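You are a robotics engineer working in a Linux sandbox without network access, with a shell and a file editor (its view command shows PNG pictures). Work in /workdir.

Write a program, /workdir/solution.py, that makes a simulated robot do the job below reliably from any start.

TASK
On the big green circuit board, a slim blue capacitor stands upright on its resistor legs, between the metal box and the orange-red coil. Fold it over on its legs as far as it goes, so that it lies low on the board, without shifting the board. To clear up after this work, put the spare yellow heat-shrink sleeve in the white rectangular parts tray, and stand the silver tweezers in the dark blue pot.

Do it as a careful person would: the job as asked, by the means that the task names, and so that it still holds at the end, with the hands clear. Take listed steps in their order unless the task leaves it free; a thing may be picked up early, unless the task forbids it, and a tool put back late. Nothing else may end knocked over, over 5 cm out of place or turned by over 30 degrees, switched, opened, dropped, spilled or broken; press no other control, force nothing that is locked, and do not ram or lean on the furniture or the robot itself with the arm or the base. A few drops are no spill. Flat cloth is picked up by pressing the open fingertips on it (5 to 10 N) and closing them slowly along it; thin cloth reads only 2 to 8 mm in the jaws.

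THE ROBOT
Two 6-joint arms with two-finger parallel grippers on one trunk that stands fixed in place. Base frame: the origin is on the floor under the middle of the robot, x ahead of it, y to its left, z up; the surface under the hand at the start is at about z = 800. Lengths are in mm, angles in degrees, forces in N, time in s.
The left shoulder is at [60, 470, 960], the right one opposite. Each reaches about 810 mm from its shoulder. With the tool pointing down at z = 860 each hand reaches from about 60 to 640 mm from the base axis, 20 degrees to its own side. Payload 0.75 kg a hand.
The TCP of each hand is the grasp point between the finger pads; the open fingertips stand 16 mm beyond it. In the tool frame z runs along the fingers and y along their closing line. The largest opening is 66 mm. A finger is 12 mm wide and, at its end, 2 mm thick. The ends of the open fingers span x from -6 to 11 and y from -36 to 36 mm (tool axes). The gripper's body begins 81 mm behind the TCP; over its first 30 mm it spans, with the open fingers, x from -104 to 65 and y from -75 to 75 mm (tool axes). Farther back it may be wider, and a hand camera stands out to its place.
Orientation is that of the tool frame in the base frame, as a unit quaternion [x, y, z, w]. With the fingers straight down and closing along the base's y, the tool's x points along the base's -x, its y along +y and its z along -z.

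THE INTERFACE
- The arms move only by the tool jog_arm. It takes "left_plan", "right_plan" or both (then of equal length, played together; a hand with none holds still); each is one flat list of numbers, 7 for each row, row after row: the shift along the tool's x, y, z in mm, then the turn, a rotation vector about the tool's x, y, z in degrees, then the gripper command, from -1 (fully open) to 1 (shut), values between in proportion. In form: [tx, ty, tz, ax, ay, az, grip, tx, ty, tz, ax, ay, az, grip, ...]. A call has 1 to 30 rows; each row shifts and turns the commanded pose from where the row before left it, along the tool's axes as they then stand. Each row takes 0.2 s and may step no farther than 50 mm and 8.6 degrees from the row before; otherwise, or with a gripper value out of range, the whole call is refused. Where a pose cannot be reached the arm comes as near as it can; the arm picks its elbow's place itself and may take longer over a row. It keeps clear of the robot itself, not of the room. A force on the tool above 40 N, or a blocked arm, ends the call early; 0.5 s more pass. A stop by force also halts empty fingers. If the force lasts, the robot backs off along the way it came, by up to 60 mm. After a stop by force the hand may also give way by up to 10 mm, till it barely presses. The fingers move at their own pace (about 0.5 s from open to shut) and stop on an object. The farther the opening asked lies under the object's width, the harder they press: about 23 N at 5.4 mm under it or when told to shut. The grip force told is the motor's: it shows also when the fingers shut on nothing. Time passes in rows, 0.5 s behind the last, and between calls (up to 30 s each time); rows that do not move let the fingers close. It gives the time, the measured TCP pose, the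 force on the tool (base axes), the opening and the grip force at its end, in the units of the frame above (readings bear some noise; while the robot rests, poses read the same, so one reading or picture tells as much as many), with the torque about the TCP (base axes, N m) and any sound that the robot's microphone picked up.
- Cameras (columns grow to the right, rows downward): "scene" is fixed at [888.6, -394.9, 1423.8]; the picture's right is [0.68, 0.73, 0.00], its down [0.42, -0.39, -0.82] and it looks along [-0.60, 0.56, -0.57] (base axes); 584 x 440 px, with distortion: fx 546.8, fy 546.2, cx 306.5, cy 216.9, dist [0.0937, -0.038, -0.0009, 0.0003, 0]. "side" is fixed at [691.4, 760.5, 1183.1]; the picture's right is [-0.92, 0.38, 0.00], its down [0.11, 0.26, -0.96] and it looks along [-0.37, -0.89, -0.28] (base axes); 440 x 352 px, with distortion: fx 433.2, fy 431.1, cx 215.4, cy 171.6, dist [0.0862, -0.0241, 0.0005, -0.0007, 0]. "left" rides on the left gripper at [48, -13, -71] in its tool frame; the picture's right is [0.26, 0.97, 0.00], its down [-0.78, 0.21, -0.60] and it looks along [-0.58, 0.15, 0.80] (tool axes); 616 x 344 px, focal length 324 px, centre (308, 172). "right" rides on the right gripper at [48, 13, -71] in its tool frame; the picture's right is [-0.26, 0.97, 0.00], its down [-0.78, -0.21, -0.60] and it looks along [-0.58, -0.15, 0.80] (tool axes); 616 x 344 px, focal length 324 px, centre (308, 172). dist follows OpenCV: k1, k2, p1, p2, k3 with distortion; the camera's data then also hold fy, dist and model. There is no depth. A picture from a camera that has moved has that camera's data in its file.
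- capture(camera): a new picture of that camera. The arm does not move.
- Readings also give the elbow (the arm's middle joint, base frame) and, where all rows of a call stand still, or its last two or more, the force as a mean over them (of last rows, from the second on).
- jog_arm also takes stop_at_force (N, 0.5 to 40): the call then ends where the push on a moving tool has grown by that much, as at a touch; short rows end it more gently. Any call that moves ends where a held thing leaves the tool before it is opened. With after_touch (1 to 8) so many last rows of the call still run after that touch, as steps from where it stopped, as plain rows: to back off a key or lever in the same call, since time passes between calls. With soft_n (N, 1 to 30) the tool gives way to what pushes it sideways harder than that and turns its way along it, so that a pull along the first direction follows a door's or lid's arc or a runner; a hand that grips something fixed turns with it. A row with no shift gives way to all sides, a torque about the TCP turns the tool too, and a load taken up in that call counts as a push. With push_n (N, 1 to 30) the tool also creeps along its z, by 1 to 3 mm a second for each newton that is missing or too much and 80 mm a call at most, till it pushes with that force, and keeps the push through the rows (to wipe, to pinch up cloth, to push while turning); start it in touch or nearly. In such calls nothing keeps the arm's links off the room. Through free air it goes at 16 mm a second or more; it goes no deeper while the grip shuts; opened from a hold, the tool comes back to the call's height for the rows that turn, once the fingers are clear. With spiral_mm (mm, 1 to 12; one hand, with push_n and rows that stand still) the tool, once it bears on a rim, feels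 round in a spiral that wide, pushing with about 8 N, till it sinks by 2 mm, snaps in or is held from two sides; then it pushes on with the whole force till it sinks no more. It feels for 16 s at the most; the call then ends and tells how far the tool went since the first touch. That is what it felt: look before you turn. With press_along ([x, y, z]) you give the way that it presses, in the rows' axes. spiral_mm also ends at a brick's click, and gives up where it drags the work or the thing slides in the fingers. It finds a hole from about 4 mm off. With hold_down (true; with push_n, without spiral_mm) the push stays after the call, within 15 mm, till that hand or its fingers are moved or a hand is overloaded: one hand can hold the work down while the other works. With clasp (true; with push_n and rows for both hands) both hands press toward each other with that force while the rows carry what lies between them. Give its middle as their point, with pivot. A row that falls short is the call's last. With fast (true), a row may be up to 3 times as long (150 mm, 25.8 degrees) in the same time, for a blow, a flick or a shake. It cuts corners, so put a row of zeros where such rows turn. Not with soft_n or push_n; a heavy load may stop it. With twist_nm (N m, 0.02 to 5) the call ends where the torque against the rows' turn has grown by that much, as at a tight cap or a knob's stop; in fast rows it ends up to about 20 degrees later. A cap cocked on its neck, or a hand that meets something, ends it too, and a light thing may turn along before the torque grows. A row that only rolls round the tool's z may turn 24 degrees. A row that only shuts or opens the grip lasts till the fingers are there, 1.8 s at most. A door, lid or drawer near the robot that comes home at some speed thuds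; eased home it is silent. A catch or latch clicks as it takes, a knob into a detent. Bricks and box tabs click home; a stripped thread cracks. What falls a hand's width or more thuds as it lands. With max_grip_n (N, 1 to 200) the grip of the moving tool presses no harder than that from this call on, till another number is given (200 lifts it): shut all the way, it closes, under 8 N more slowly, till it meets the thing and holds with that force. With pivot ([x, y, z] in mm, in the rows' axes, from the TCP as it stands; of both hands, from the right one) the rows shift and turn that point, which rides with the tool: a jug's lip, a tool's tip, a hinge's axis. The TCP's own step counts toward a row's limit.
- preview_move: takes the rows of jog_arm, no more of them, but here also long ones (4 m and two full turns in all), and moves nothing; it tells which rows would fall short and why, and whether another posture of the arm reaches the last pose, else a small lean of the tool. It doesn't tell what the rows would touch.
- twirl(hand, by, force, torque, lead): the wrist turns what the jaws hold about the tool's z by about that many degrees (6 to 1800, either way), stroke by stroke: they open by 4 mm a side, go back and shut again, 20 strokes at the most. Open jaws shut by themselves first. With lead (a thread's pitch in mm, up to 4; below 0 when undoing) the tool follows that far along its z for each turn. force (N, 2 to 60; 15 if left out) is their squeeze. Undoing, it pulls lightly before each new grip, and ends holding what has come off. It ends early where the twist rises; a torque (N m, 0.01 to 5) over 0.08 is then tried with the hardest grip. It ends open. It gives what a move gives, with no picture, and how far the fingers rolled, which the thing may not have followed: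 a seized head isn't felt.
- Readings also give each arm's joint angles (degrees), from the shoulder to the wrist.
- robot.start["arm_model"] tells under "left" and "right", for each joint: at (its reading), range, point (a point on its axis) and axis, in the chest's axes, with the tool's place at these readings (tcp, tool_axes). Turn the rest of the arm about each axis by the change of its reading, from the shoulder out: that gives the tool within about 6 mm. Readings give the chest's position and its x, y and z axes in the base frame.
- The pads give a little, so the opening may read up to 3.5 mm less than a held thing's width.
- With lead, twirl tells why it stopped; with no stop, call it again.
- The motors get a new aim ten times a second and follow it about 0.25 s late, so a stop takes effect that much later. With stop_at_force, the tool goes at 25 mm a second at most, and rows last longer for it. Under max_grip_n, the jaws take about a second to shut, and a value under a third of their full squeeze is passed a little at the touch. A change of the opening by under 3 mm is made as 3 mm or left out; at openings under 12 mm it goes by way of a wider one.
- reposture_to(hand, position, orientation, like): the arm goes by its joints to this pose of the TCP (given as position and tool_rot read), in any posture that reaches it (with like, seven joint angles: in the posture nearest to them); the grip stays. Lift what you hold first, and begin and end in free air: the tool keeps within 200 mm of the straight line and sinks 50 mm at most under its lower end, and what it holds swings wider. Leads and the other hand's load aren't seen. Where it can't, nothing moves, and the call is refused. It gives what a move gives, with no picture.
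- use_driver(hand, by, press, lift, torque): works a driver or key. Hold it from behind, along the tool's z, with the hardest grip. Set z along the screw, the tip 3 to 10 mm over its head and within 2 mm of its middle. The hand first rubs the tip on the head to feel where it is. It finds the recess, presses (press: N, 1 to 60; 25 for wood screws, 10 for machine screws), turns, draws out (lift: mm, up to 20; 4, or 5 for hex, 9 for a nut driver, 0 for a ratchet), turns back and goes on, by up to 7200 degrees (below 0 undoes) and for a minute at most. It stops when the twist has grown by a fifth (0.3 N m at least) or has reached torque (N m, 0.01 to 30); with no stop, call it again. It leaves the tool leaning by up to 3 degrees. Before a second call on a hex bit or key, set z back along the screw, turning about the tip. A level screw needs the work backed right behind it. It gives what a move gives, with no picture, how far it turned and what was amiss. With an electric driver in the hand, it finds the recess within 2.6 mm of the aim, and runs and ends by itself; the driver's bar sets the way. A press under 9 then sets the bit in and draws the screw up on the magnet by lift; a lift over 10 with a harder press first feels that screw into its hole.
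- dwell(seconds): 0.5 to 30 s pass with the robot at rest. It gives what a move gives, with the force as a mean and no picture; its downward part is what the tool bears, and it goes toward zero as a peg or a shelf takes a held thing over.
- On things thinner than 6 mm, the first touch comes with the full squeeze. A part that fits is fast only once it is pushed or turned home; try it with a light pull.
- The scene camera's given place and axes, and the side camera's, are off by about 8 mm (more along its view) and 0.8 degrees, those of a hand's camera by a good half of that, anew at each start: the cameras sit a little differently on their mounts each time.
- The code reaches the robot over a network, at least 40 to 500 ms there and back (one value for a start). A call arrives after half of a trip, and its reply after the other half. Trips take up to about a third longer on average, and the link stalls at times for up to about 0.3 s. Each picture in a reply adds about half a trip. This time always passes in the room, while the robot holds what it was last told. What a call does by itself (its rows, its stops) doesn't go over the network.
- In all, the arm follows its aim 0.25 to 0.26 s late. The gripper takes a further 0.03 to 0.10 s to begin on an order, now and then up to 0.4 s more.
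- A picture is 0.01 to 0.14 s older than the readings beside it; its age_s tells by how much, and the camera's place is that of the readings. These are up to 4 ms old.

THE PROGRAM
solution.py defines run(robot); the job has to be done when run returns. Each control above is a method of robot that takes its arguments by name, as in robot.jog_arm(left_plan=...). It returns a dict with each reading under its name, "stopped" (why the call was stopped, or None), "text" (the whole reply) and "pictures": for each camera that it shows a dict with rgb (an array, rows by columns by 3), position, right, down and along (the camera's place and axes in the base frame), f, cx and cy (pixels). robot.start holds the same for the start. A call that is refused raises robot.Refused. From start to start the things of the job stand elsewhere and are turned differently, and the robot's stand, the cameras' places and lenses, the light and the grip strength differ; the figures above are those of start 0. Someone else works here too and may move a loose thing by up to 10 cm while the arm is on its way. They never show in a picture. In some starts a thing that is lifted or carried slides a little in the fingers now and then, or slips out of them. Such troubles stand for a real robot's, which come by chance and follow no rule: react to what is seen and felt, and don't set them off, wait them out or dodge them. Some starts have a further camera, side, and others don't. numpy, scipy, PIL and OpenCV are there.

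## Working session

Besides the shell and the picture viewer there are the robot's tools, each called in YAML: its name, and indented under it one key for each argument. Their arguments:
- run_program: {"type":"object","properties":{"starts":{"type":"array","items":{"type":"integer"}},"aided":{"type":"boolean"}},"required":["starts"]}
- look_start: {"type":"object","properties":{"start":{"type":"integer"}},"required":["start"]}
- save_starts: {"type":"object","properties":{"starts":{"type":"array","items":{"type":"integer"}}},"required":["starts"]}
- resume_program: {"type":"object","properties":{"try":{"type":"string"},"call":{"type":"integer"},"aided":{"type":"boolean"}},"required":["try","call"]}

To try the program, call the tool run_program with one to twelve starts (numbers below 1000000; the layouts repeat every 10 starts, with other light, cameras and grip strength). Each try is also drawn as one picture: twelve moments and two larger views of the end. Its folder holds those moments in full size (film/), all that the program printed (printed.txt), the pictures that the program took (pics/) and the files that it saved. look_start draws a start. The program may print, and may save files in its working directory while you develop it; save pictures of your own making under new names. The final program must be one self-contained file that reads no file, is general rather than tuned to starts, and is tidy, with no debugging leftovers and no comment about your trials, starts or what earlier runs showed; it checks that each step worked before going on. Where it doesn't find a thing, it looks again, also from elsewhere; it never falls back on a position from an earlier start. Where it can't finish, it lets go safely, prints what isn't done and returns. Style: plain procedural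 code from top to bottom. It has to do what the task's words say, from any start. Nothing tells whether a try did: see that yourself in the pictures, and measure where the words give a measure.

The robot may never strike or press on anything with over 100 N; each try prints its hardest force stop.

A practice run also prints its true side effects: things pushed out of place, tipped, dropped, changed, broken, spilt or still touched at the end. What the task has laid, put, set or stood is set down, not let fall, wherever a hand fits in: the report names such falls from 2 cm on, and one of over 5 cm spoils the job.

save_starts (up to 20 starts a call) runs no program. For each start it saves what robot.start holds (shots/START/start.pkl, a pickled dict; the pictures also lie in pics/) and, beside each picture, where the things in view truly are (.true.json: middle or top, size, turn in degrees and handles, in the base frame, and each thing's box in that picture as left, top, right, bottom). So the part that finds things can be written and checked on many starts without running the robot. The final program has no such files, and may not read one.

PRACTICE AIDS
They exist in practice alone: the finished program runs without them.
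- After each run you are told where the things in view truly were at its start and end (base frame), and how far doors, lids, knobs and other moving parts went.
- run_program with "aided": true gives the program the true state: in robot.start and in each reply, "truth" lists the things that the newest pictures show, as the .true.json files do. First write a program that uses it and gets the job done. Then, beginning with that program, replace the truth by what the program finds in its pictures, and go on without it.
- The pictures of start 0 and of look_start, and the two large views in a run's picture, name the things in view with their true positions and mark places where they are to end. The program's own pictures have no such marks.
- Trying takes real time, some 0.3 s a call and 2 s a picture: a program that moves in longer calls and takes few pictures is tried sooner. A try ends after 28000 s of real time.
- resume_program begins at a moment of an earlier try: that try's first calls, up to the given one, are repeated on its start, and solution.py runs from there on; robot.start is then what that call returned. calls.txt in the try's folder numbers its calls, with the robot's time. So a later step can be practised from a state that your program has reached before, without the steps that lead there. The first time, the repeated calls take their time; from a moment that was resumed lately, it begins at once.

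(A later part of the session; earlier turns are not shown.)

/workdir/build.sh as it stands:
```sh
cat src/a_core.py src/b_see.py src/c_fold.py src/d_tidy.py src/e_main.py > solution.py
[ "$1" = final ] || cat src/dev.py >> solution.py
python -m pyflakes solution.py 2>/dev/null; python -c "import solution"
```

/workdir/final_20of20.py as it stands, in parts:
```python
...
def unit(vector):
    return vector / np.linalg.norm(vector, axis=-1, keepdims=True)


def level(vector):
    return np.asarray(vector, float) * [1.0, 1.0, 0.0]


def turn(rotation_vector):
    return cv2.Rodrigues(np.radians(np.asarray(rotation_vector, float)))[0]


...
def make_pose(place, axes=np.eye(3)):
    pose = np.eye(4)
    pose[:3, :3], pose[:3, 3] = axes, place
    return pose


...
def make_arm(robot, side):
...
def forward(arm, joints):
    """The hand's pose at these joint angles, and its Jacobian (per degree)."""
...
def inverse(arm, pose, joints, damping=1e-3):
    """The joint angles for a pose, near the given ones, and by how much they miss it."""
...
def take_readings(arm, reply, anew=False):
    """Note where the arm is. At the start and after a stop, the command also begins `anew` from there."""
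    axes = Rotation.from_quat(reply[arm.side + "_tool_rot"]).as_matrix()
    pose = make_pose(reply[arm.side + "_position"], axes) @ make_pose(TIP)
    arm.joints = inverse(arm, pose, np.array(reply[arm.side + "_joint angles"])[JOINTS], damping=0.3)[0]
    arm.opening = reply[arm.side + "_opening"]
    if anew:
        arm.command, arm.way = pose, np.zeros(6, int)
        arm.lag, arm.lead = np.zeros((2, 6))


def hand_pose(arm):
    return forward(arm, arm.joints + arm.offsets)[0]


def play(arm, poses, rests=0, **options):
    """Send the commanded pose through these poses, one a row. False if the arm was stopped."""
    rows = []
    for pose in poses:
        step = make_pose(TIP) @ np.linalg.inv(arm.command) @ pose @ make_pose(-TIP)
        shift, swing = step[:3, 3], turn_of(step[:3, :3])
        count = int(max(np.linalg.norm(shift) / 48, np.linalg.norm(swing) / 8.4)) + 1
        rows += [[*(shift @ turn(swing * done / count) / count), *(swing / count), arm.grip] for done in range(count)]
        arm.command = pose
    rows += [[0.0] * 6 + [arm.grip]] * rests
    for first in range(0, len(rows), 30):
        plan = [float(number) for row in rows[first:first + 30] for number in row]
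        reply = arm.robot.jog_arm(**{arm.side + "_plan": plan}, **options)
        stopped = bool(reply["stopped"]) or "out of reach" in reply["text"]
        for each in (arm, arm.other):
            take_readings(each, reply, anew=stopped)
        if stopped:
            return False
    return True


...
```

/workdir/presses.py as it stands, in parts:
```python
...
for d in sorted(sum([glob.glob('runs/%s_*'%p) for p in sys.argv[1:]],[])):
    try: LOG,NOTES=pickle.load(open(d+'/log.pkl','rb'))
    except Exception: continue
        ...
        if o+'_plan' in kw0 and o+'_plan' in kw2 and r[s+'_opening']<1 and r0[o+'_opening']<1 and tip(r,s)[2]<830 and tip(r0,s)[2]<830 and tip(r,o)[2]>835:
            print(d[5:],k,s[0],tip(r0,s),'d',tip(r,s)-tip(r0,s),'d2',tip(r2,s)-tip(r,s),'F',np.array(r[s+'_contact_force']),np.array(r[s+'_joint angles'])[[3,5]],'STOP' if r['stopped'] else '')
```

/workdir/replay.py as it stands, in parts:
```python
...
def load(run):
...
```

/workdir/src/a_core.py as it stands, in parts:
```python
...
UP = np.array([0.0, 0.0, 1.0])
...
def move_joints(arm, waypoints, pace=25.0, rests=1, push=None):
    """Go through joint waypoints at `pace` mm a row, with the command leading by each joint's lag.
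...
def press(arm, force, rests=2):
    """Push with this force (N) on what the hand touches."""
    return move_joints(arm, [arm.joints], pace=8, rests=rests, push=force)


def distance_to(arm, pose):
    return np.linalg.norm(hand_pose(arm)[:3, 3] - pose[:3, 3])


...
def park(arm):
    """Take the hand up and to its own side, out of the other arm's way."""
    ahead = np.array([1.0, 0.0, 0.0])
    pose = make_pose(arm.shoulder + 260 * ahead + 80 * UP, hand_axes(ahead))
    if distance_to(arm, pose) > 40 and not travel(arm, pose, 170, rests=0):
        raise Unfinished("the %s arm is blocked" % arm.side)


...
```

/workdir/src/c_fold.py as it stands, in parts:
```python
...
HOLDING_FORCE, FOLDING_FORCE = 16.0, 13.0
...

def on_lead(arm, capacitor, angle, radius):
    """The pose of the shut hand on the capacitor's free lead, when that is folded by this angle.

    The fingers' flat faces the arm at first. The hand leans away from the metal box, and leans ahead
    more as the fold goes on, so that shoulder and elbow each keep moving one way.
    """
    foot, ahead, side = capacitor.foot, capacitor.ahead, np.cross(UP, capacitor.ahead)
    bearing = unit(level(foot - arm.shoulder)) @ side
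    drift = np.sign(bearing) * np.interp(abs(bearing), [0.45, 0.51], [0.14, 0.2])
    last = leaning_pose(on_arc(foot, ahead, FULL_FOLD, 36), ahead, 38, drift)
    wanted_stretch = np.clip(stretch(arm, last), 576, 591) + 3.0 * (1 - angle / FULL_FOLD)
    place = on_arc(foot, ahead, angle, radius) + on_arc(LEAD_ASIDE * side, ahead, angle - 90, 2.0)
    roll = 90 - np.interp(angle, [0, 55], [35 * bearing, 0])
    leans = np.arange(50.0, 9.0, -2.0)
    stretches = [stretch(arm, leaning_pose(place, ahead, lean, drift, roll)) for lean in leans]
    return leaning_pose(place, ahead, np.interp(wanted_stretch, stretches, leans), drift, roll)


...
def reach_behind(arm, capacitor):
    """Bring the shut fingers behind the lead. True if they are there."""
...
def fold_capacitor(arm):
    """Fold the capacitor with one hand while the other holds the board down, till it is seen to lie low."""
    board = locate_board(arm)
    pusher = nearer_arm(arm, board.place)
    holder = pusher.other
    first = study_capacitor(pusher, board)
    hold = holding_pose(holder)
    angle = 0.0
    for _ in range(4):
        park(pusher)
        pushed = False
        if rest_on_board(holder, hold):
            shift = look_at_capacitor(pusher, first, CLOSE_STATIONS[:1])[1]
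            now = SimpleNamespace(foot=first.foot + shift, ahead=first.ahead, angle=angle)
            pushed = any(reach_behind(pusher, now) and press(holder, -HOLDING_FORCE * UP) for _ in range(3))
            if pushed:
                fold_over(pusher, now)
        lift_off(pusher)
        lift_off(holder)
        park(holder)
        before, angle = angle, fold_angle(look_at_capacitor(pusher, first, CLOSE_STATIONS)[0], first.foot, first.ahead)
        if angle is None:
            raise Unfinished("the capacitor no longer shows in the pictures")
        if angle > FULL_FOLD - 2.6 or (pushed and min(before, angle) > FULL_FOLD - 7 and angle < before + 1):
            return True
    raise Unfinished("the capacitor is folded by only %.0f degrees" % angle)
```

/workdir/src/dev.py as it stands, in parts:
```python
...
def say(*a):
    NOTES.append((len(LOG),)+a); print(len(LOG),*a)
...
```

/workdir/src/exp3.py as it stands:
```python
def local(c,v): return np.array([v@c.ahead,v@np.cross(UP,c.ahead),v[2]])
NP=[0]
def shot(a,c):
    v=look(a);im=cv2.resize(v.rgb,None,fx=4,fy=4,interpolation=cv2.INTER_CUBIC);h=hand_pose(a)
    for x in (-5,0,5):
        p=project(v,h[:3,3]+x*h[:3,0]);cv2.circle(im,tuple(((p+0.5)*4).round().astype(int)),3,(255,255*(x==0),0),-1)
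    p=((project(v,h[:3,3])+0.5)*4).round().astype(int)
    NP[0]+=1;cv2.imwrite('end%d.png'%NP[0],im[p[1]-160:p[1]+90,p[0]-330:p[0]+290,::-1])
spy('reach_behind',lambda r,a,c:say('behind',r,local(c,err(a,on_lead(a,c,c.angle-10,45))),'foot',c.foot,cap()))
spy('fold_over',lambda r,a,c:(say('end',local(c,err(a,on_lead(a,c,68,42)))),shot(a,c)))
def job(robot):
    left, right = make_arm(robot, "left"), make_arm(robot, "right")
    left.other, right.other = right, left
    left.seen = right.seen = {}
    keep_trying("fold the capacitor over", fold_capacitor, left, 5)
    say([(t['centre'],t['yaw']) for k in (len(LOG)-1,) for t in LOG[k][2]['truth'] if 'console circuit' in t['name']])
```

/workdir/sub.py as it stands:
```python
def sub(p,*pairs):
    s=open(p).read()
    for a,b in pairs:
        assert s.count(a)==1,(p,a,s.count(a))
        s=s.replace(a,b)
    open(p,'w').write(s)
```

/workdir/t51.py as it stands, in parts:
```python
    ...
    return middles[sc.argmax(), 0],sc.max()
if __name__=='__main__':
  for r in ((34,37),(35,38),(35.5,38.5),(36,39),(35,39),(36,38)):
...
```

```bash
cd /workdir && sh build.sh final && cmp solution.py final_20of20.py && cat > leads.py <<'E'
import pickle,sys,glob,numpy as np
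from types import SimpleNamespace as NS
from scipy.spatial.transform import Rotation as R
import solution as S
np.set_printoptions(precision=2,suppress=True,linewidth=220)
def replay(d):
    LOG,NOTES=pickle.load(open(d+'/log.pkl','rb'))
    rb=NS(start=LOG[0][2]); A={s:S.make_arm(rb,s) for s in ('left','right')}
    out={}
    for k,(n,kw,r) in enumerate(LOG):
        if n!='jog_arm': continue
        s=[s for s in A if s+'_plan' in kw][0];a=A[s]
        c=a.command@S.make_pose(-S.TIP)
        for row in np.array(kw[s+'_plan']).reshape(-1,7): c=c@S.make_pose(row[:3],S.turn(row[3:6]))
        a.command=c@S.make_pose(S.TIP)
        asked=a.command.copy();q0=a.joints.copy()
        stopped=bool(r['stopped']) or 'out of reach' in r['text']
        for e in A.values(): S.take_readings(e,r,anew=stopped)
        qc=S.inverse(a,asked,a.joints)[0]
        out[k]=NS(s=s,q=a.joints.copy(),q0=q0,qc=qc,F=np.array(r[s+'_contact_force']),stopped=stopped,tip=S.hand_pose(a)[:3,3],a=a,open=r[s+'_opening'],J=S.forward(a,a.joints)[1])
    return LOG,out
if __name__=='__main__':
  for d in sys.argv[1:]:
    LOG,o=replay('runs/'+d); print(d)
    for k,v in o.items():
        if v.s=='right' and v.open<1 and v.tip[2]<845 and k<62:
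            out=S.unit(S.level(v.tip-v.a.shoulder))
            pred=lambda dq:-np.linalg.solve((v.J*np.array([[180/np.pi/1000]*6]*3+[[1]*6]*3)).T,S.STIFFNESS*dq)[:3]
            f=lambda F:np.array([F@out,F[2]]).round(0)
            print(k,v.tip.round(1),'lead',(v.qc-v.q),'moved',(v.q-v.q0)[[1,2,4]],'F',f(v.F),'model',f(pred(v.qc-v.q)),'if stuck',f(pred(v.qc-v.q0)),'STOP'*v.stopped)
E
python leads.py 055_start3052 053_start3052 050_start16 050_start32 043_start14 055_start44 055_start47 043_start13 043_start18 055_start32
```

```text
055_start3052
37 [578.3 -31.  837.1] lead [ 0.23  0.08  0.56 -0.87 -0.39  0.55] moved [ 1.46  0.16 -0.55] F [-13.   3.] model [29.  4.] if stuck [ 6. 14.] 
39 [575.3 -35.1 827.7] lead [ 0.21  0.23  1.28 -0.33 -0.81  0.32] moved [0.53 0.21 0.88] F [6. 5.] model [65.  9.] if stuck [61. 12.] 
40 [568.4 -38.6 813.3] lead [ 0.15  1.04  0.54 -0.09 -0.32 -0.17] moved [ 0.19  1.94 -0.65] F [ 4. 10.] model [6. 9.] if stuck [102.  19.] 
49 [564.8 -39.4 813.4] lead [ 0.12  2.98  1.73 -0.39  1.39  0.1 ] moved [-0.47  0.64  0.54] F [11.  1.] model [19. 24.] if stuck [60. 23.] STOP
58 [558.6 -43.3 809. ] lead [-0.16  2.89  1.07 -0.07  0.95 -0.1 ] moved [-0.26  0.76  1.25] F [12. 17.] model [-11.  22.] if stuck [28. 21.] 
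053_start3052
37 [578.7 -31.7 839.1] lead [ 0.23  0.16  0.35 -0.78 -0.38  0.54] moved [1.38 0.09 0.12] F [-22.   1.] model [16.  4.] if stuck [-11.  12.] 
39 [576.6 -33.  828.8] lead [ 0.26  0.21  1.3  -0.81 -0.88  0.42] moved [0.82 0.06 0.12] F [7. 5.] model [68.  9.] if stuck [51. 14.] 
40 [571.2 -36.3 813.6] lead [ 0.04  0.72  0.92 -0.08 -0.28 -0.26] moved [ 0.37  1.82 -0.96] F [15. 11.] model [32.  9.] if stuck [120.  19.] 
50 [569.7 -36.6 813. ] lead [ 0.13  2.65  2.05 -0.27  1.42 -0.01] moved [-0.15  0.37  0.01] F [33. 18.] model [42. 23.] if stuck [64. 24.] 
050_start16
36 [587.3   4.5 842.6] lead [-0.21  0.72  0.18 -0.42 -0.26  0.01] moved [ 0.08  2.33 -1.53] F [7. 6.] model [-6.  6.] if stuck [120.  18.] 
38 [582.2  -2.  816.7] lead [-0.17  0.5   0.06 -0.71 -0.22 -0.08] moved [1.81 0.09 1.25] F [-17.   3.] model [-7.  4.] if stuck [-46.  15.] 
39 [582.8  -2.5 812.5] lead [-0.2   0.84  0.09 -0.05  0.07 -0.49] moved [ 0.29  0.35 -0.85] F [-5.  5.] model [-14.   6.] if stuck [ 0. 10.] 
47 [581.6  -6.1 812.5] lead [ 0.09  5.09  2.45 -0.69  3.6   0.19] moved [-0.21 -0.21  1.77] F [-14.   1.] model [ 5. 37.] if stuck [-7. 33.] STOP
53 [577.6  -5.1 811.6] lead [-0.19  2.94  2.01  0.69  1.37 -0.74] moved [ 0.07 -0.55  1.81] F [-1. 16.] model [38. 24.] if stuck [ 1. 21.] 
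050_start32
36 [575.6 -25.2 841.1] lead [-0.17  0.46  0.4  -0.52 -0.24  0.02] moved [ 0.78  2.06 -1.25] F [-6.  2.] model [13.  5.] if stuck [116.  25.] 
38 [572.8 -36.  819.3] lead [-0.16  0.19  0.7  -0.41 -0.23  0.34] moved [1.43 0.38 1.27] F [-15.   4.] model [36.  5.] if stuck [19. 14.] 
39 [571.4 -37.6 812.9] lead [-0.15  0.33  1.28 -0.05 -0.82 -0.3 ] moved [0.42 0.2  0.02] F [7. 8.] model [68.  9.] if stuck [69. 12.] 
48 [568.3 -38.7 813.2] lead [-0.2   4.7   2.15 -0.49  2.85  0.07] moved [-0.4   0.52  0.58] F [10.  2.] model [-1. 35.] if stuck [36. 34.] STOP
55 [567.1 -40.2 812.1] lead [ 0.03  2.76  1.57 -0.17  1.45  0.  ] moved [-0.01 -0.    0.62] F [ 4. 15.] model [17. 22.] if stuck [15. 21.] 
043_start14
36 [578.9  59.2 835.2] lead [-0.14  0.84 -0.21 -0.44  0.18  0.23] moved [1.6  0.69 0.13] F [2. 6.] model [-37.   5.] if stuck [-36.  18.] 
38 [576.9  54.  813.2] lead [-0.13  0.49  0.15 -0.64 -0.14  0.43] moved [1.58 0.05 0.44] F [-15.   3.] model [-3.  4.] if stuck [-44.  16.] 
39 [576.6  53.1 808.2] lead [-0.08  0.8   0.43 -0.91  0.49  0.65] moved [ 0.2   0.58 -0.79] F [17.  5.] model [4. 6.] if stuck [39.  8.] 
47 [574.2  48.6 808.3] lead [-0.15  3.59  1.27 -0.46  1.56  0.29] moved [-0.53  0.17  2.08] F [-9. 18.] model [-20.  27.] if stuck [-3. 20.] 
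055_start44
37 [584.7  56.9 841.2] lead [-0.01  0.61  0.09 -0.63 -0.05  0.14] moved [-0.08  1.96 -0.55] F [8. 5.] model [-11.   4.] if stuck [123.  10.] 
39 [579.   50.3 811.3] lead [-0.02  0.42  0.27 -0.46 -0.63  0.09] moved [1.99 0.02 1.51] F [-30.   3.] model [9. 4.] if stuck [-50.  18.] 
40 [579.6  51.6 808.1] lead [-0.02  0.74  0.72 -0.09  0.11 -0.1 ] moved [ 0.36  0.23 -1.19] F [19.  6.] model [27.  6.] if stuck [37. 10.] 
48 [576.   49.9 808.2] lead [-0.    3.14  2.08 -0.47  1.25  0.21] moved [-0.15 -0.52  2.28] F [-6. 17.] model [47. 24.] if stuck [ 8. 20.] 
055_start47
36 [582.1 -37.7 836. ] lead [-0.06  0.26  0.9  -0.71 -0.55  0.46] moved [ 1.78  0.79 -0.88] F [4. 5.] model [44.  8.] if stuck [48. 23.] 
38 [576.6 -43.2 818.2] lead [-0.04  0.22  1.02 -0.74 -0.15 -0.04] moved [0.94 0.85 0.48] F [1. 4.] model [50.  6.] if stuck [72. 15.] 
39 [573.2 -45.9 808. ] lead [ 0.01  0.55  0.93 -1.02 -0.38  0.61] moved [ 0.47  0.71 -0.04] F [1. 9.] model [38.  8.] if stuck [64. 13.] 
48 [572.1 -47.1 807.9] lead [-0.11  2.72  1.96 -0.53  1.72 -0.01] moved [-0.18  0.19  0.43] F [31. 18.] model [36. 23.] if stuck [49. 22.] 
043_start13
36 [574.7  24.7 841.8] lead [-0.12  0.59  0.31 -0.94 -0.16  0.49] moved [ 1.3   0.25 -0.59] F [5. 5.] model [4. 5.] if stuck [-11.  15.] 
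38 [572.8  17.  823.1] lead [-0.03  0.58  0.16 -1.08  0.09  0.65] moved [ 0.75  1.34 -0.27] F [7. 6.] model [-5.  4.] if stuck [49. 13.] 
39 [570.9  15.5 815.8] lead [ 0.22  0.94  0.4  -1.08  0.58  0.65] moved [0.48 0.1  0.26] F [-18.   6.] model [-2.  7.] if stuck [-7. 10.] 
47 [568.3  13.6 814.9] lead [ 0.14  3.18  1.32 -1.21  2.27  0.85] moved [-0.19  0.03  1.22] F [30. 16.] model [-8. 23.] if stuck [-6. 20.] 
043_start18
36 [578.6  10.9 822.7] lead [-0.03  0.65 -0.6  -0.23  0.15 -0.03] moved [ 2.05 -0.2   0.35] F [-22.   2.] model [-47.   3.] if stuck [-104.   16.] 
38 [578.    7.8 813.1] lead [-0.12  0.34  0.4  -0.44 -0.37 -0.05] moved [0.67 0.14 0.09] F [-10.   4.] model [15.  4.] if stuck [7. 9.] 
39 [576.9   5.4 806.3] lead [-0.09  0.76  0.37 -1.09  0.21  0.56] moved [ 0.13  1.01 -0.9 ] F [15.  8.] model [2. 6.] if stuck [54.  9.] 
47 [574.5   2.  806.4] lead [-0.07  3.16  1.28 -0.67  2.08  0.29] moved [-0.37  0.35  0.93] F [31. 16.] model [-9. 23.] if stuck [15. 20.] 
055_start32
36 [581.6 -27.4 842.2] lead [-0.24  0.47  0.37 -0.25 -0.14 -0.12] moved [ 0.69  1.01 -0.4 ] F [8. 5.] model [10.  5.] if stuck [50. 16.] 
38 [579.2 -36.6 819.9] lead [-0.36 -0.16  1.29  0.18 -0.72 -0.36] moved [ 1.75 -0.17  1.39] F [-1.  4.] model [78.  6.] if stuck [23. 14.] 
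39 [576.8 -39.1 813.4] lead [-0.25  0.1   1.42 -0.28 -0.62 -0.13] moved [-0.06  1.22 -0.63] F [5. 8.] model [76.  7.] if stuck [146.  13.] 
48 [574.2 -41.4 812.7] lead [-0.22  2.46  1.79 -0.59  1.5   0.12] moved [-0.33  0.54  0.55] F [18. 16.] model [35. 21.] if stuck [70. 20.] 
```

```bash
cd /workdir && python - <<'E'
import pickle,cv2,numpy as np
ims=[]
for d,k in (('055_start3052',38),('055_start32',37),('055_start44',38),('055_start40',37)):
    LOG,N=pickle.load(open('runs/%s/log.pkl'%d,'rb'))
    k=[j for j in range(k-2,k+3) if LOG[j][0]=='capture' and LOG[j][1]['camera']=='right'][-1]
    r=LOG[k][2]
    print(d,k,[(t['centre'],t.get('size'),t.get('yaw')) for t in r['truth'] if 'console circuit' in t['name']])
    ims.append(np.uint8(r['pictures']['right']['rgb']))
cv2.imwrite('hold4.png',np.vstack([np.hstack(ims[:2]),np.hstack(ims[2:])])[...,::-1])
E
```

```text
055_start3052 38 [([643.0, 29.0, 819.0], [282.0, 172.0, 33.0], -90.0)]
055_start32 37 [([643.0, 29.0, 819.0], [282.0, 172.0, 33.0], -90.0)]
055_start44 38 [([643.0, 129.0, 819.0], [282.0, 172.0, 33.0], -90.0)]
055_start40 37 [([643.0, 79.0, 819.0], [282.0, 172.0, 33.0], -90.0)]
```

View /workdir/hold4.png

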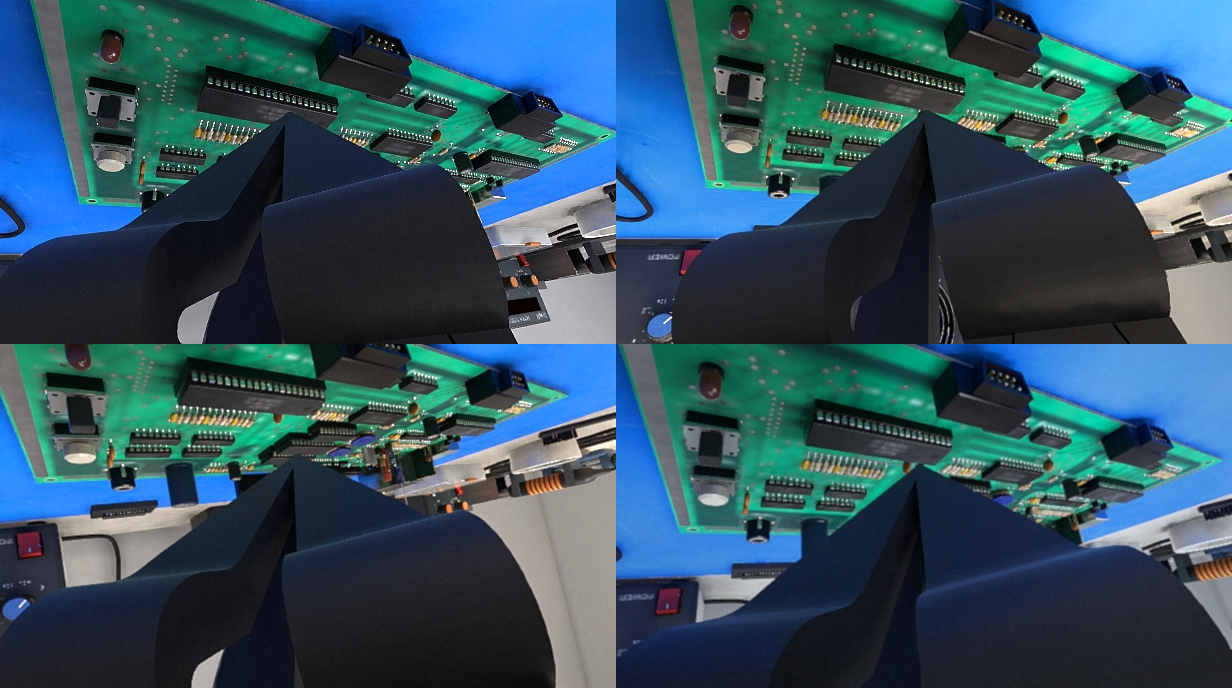

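```bash
cd /workdir && python - <<'E'
import cv2,numpy as np
ims=[cv2.imread('runs/055_start%s/end1.png'%s) for s in (32,47,8057,40,44,3052)]
for im,s in zip(ims,(32,47,8057,40,44,3052)): cv2.putText(im,str(s),(5,20),0,0.7,(0,255,255),2)
cv2.imwrite('ends.png',np.vstack([np.hstack(ims[i:i+2]) for i in (0,2,4)]))
E
for s in 32 47 8057 40 44; do cat runs/055_start$s/printed.txt | cut -c1-150; done; grep -n "press(" src/*.py
```

```text
48 behind True [1.6 1.  0.3] foot [661.5 106.5 805.5] (0.0, [663.0, 107.0])
50 end [-7.1 -4.5 -6.7]
63 angle 68.0 (68.0, [662.0, 106.0])
Done: fold the capacitor over
63 [([642.0, 28.0, 819.0], -90.0)]
48 behind True [0.2 0.4 0.5] foot [654.5  91.2 807.5] (0.0, [663.0, 107.0])
50 end [-7.9 -4.6 -5.6]
63 angle 68.0 (68.0, [662.0, 106.0])
Done: fold the capacitor over
63 [([642.0, 28.0, 819.0], -90.0)]
48 behind True [ 0.6 -1.   0. ] foot [652.7  90.9 807. ] (0.0, [663.0, 107.0])
50 end [-6.9 -3.2 -6.4]
52 STOP left stopped in row 16 (left hand): the force on the tool passed its limit 
57 STOP left stopped in row 3 (left hand): the force on the tool passed its limit a
63 angle 67.5 (68.0, [663.0, 107.0])
Done: fold the capacitor over
63 [([642.0, 29.0, 819.0], -90.0)]
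47 behind True [ 0.1 -1.1  1.3] foot [661.5 173.1 807.5] (-0.0, [663.0, 157.0])
49 end [-4.5 -2.6 -6.1]
61 angle 67.0 (68.0, [663.0, 157.0])
Done: fold the capacitor over
61 [([643.0, 78.0, 819.0], -90.0)]
48 behind True [ 0.7 -0.6 -1.8] foot [655.  208.  807.5] (0.0, [663.0, 207.0])
50 end [-5.  -1.2 -4.4]
62 angle 68.5 (68.0, [663.0, 207.0])
Done: fold the capacitor over
62 [([642.0, 128.0, 819.0], -90.0)]
src/a_core.py:237:def press(arm, force, rests=2):
src/c_fold.py:256:            pushed = any(reach_behind(pusher, now) and press(holder, -HOLDING_FORCE * UP) for _ in range(3))
src/exp2.py:3:    _,a,b,grasp,tw,pot=pickle.loads(zlib.decompress(base64.b64decode(STATE)))
```

View /workdir/ends.png

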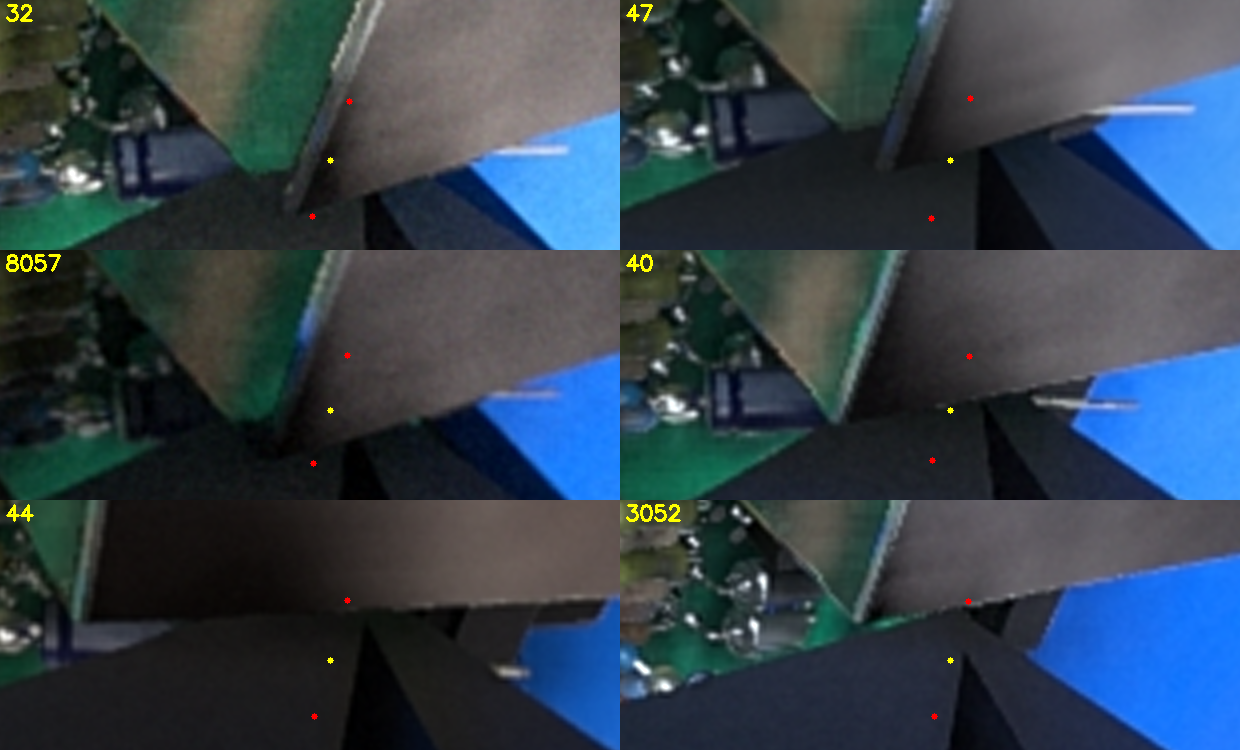

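```bash
cd /workdir && python - <<'E'
from sub import sub
sub('src/a_core.py',('''def press(arm, force, rests=2):
    """Push with this force (N) on what the hand touches."""
    return move_joints(arm, [arm.joints], pace=8, rests=rests, push=force)


''',''))
sub('src/c_fold.py',
('''def on_lead(arm, capacitor, angle, radius):''','''def hold_down(arm):
    """Press the resting fingers on the board. False if they are stopped, or slide or sink as over its edge."""
    rested = hand_pose(arm)
    pressed = move_joints(arm, [arm.joints], pace=8, rests=2, push=-HOLDING_FORCE * UP)
    return pressed and distance_to(arm, rested) < 8 and hand_pose(arm)[2, 3] > rested[2, 3] - 3


def on_lead(arm, capacitor, angle, radius):'''),
('''    for _ in range(4):
        park(pusher)''','''    for _ in range(7):
        park(pusher)'''),
('''pushed = any(reach_behind(pusher, now) and press(holder, -HOLDING_FORCE * UP) for _ in range(3))''',
 '''pushed = any(reach_behind(pusher, now) for _ in range(3)) and hold_down(holder)'''))
E
cat >> src/exp3.py <<'E'
_hd=hold_down
def hold_down(a):
    r0=hand_pose(a)[:3,3];r=_hd(a);say('hold',r,r0,hand_pose(a)[:3,3]-r0,np.array(LOG[-1][2][a.side+'_contact_force']));return r
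E
sh build.sh && cat src/exp3.py >> solution.py && python -c "import solution"
```

```text
(no output)
```

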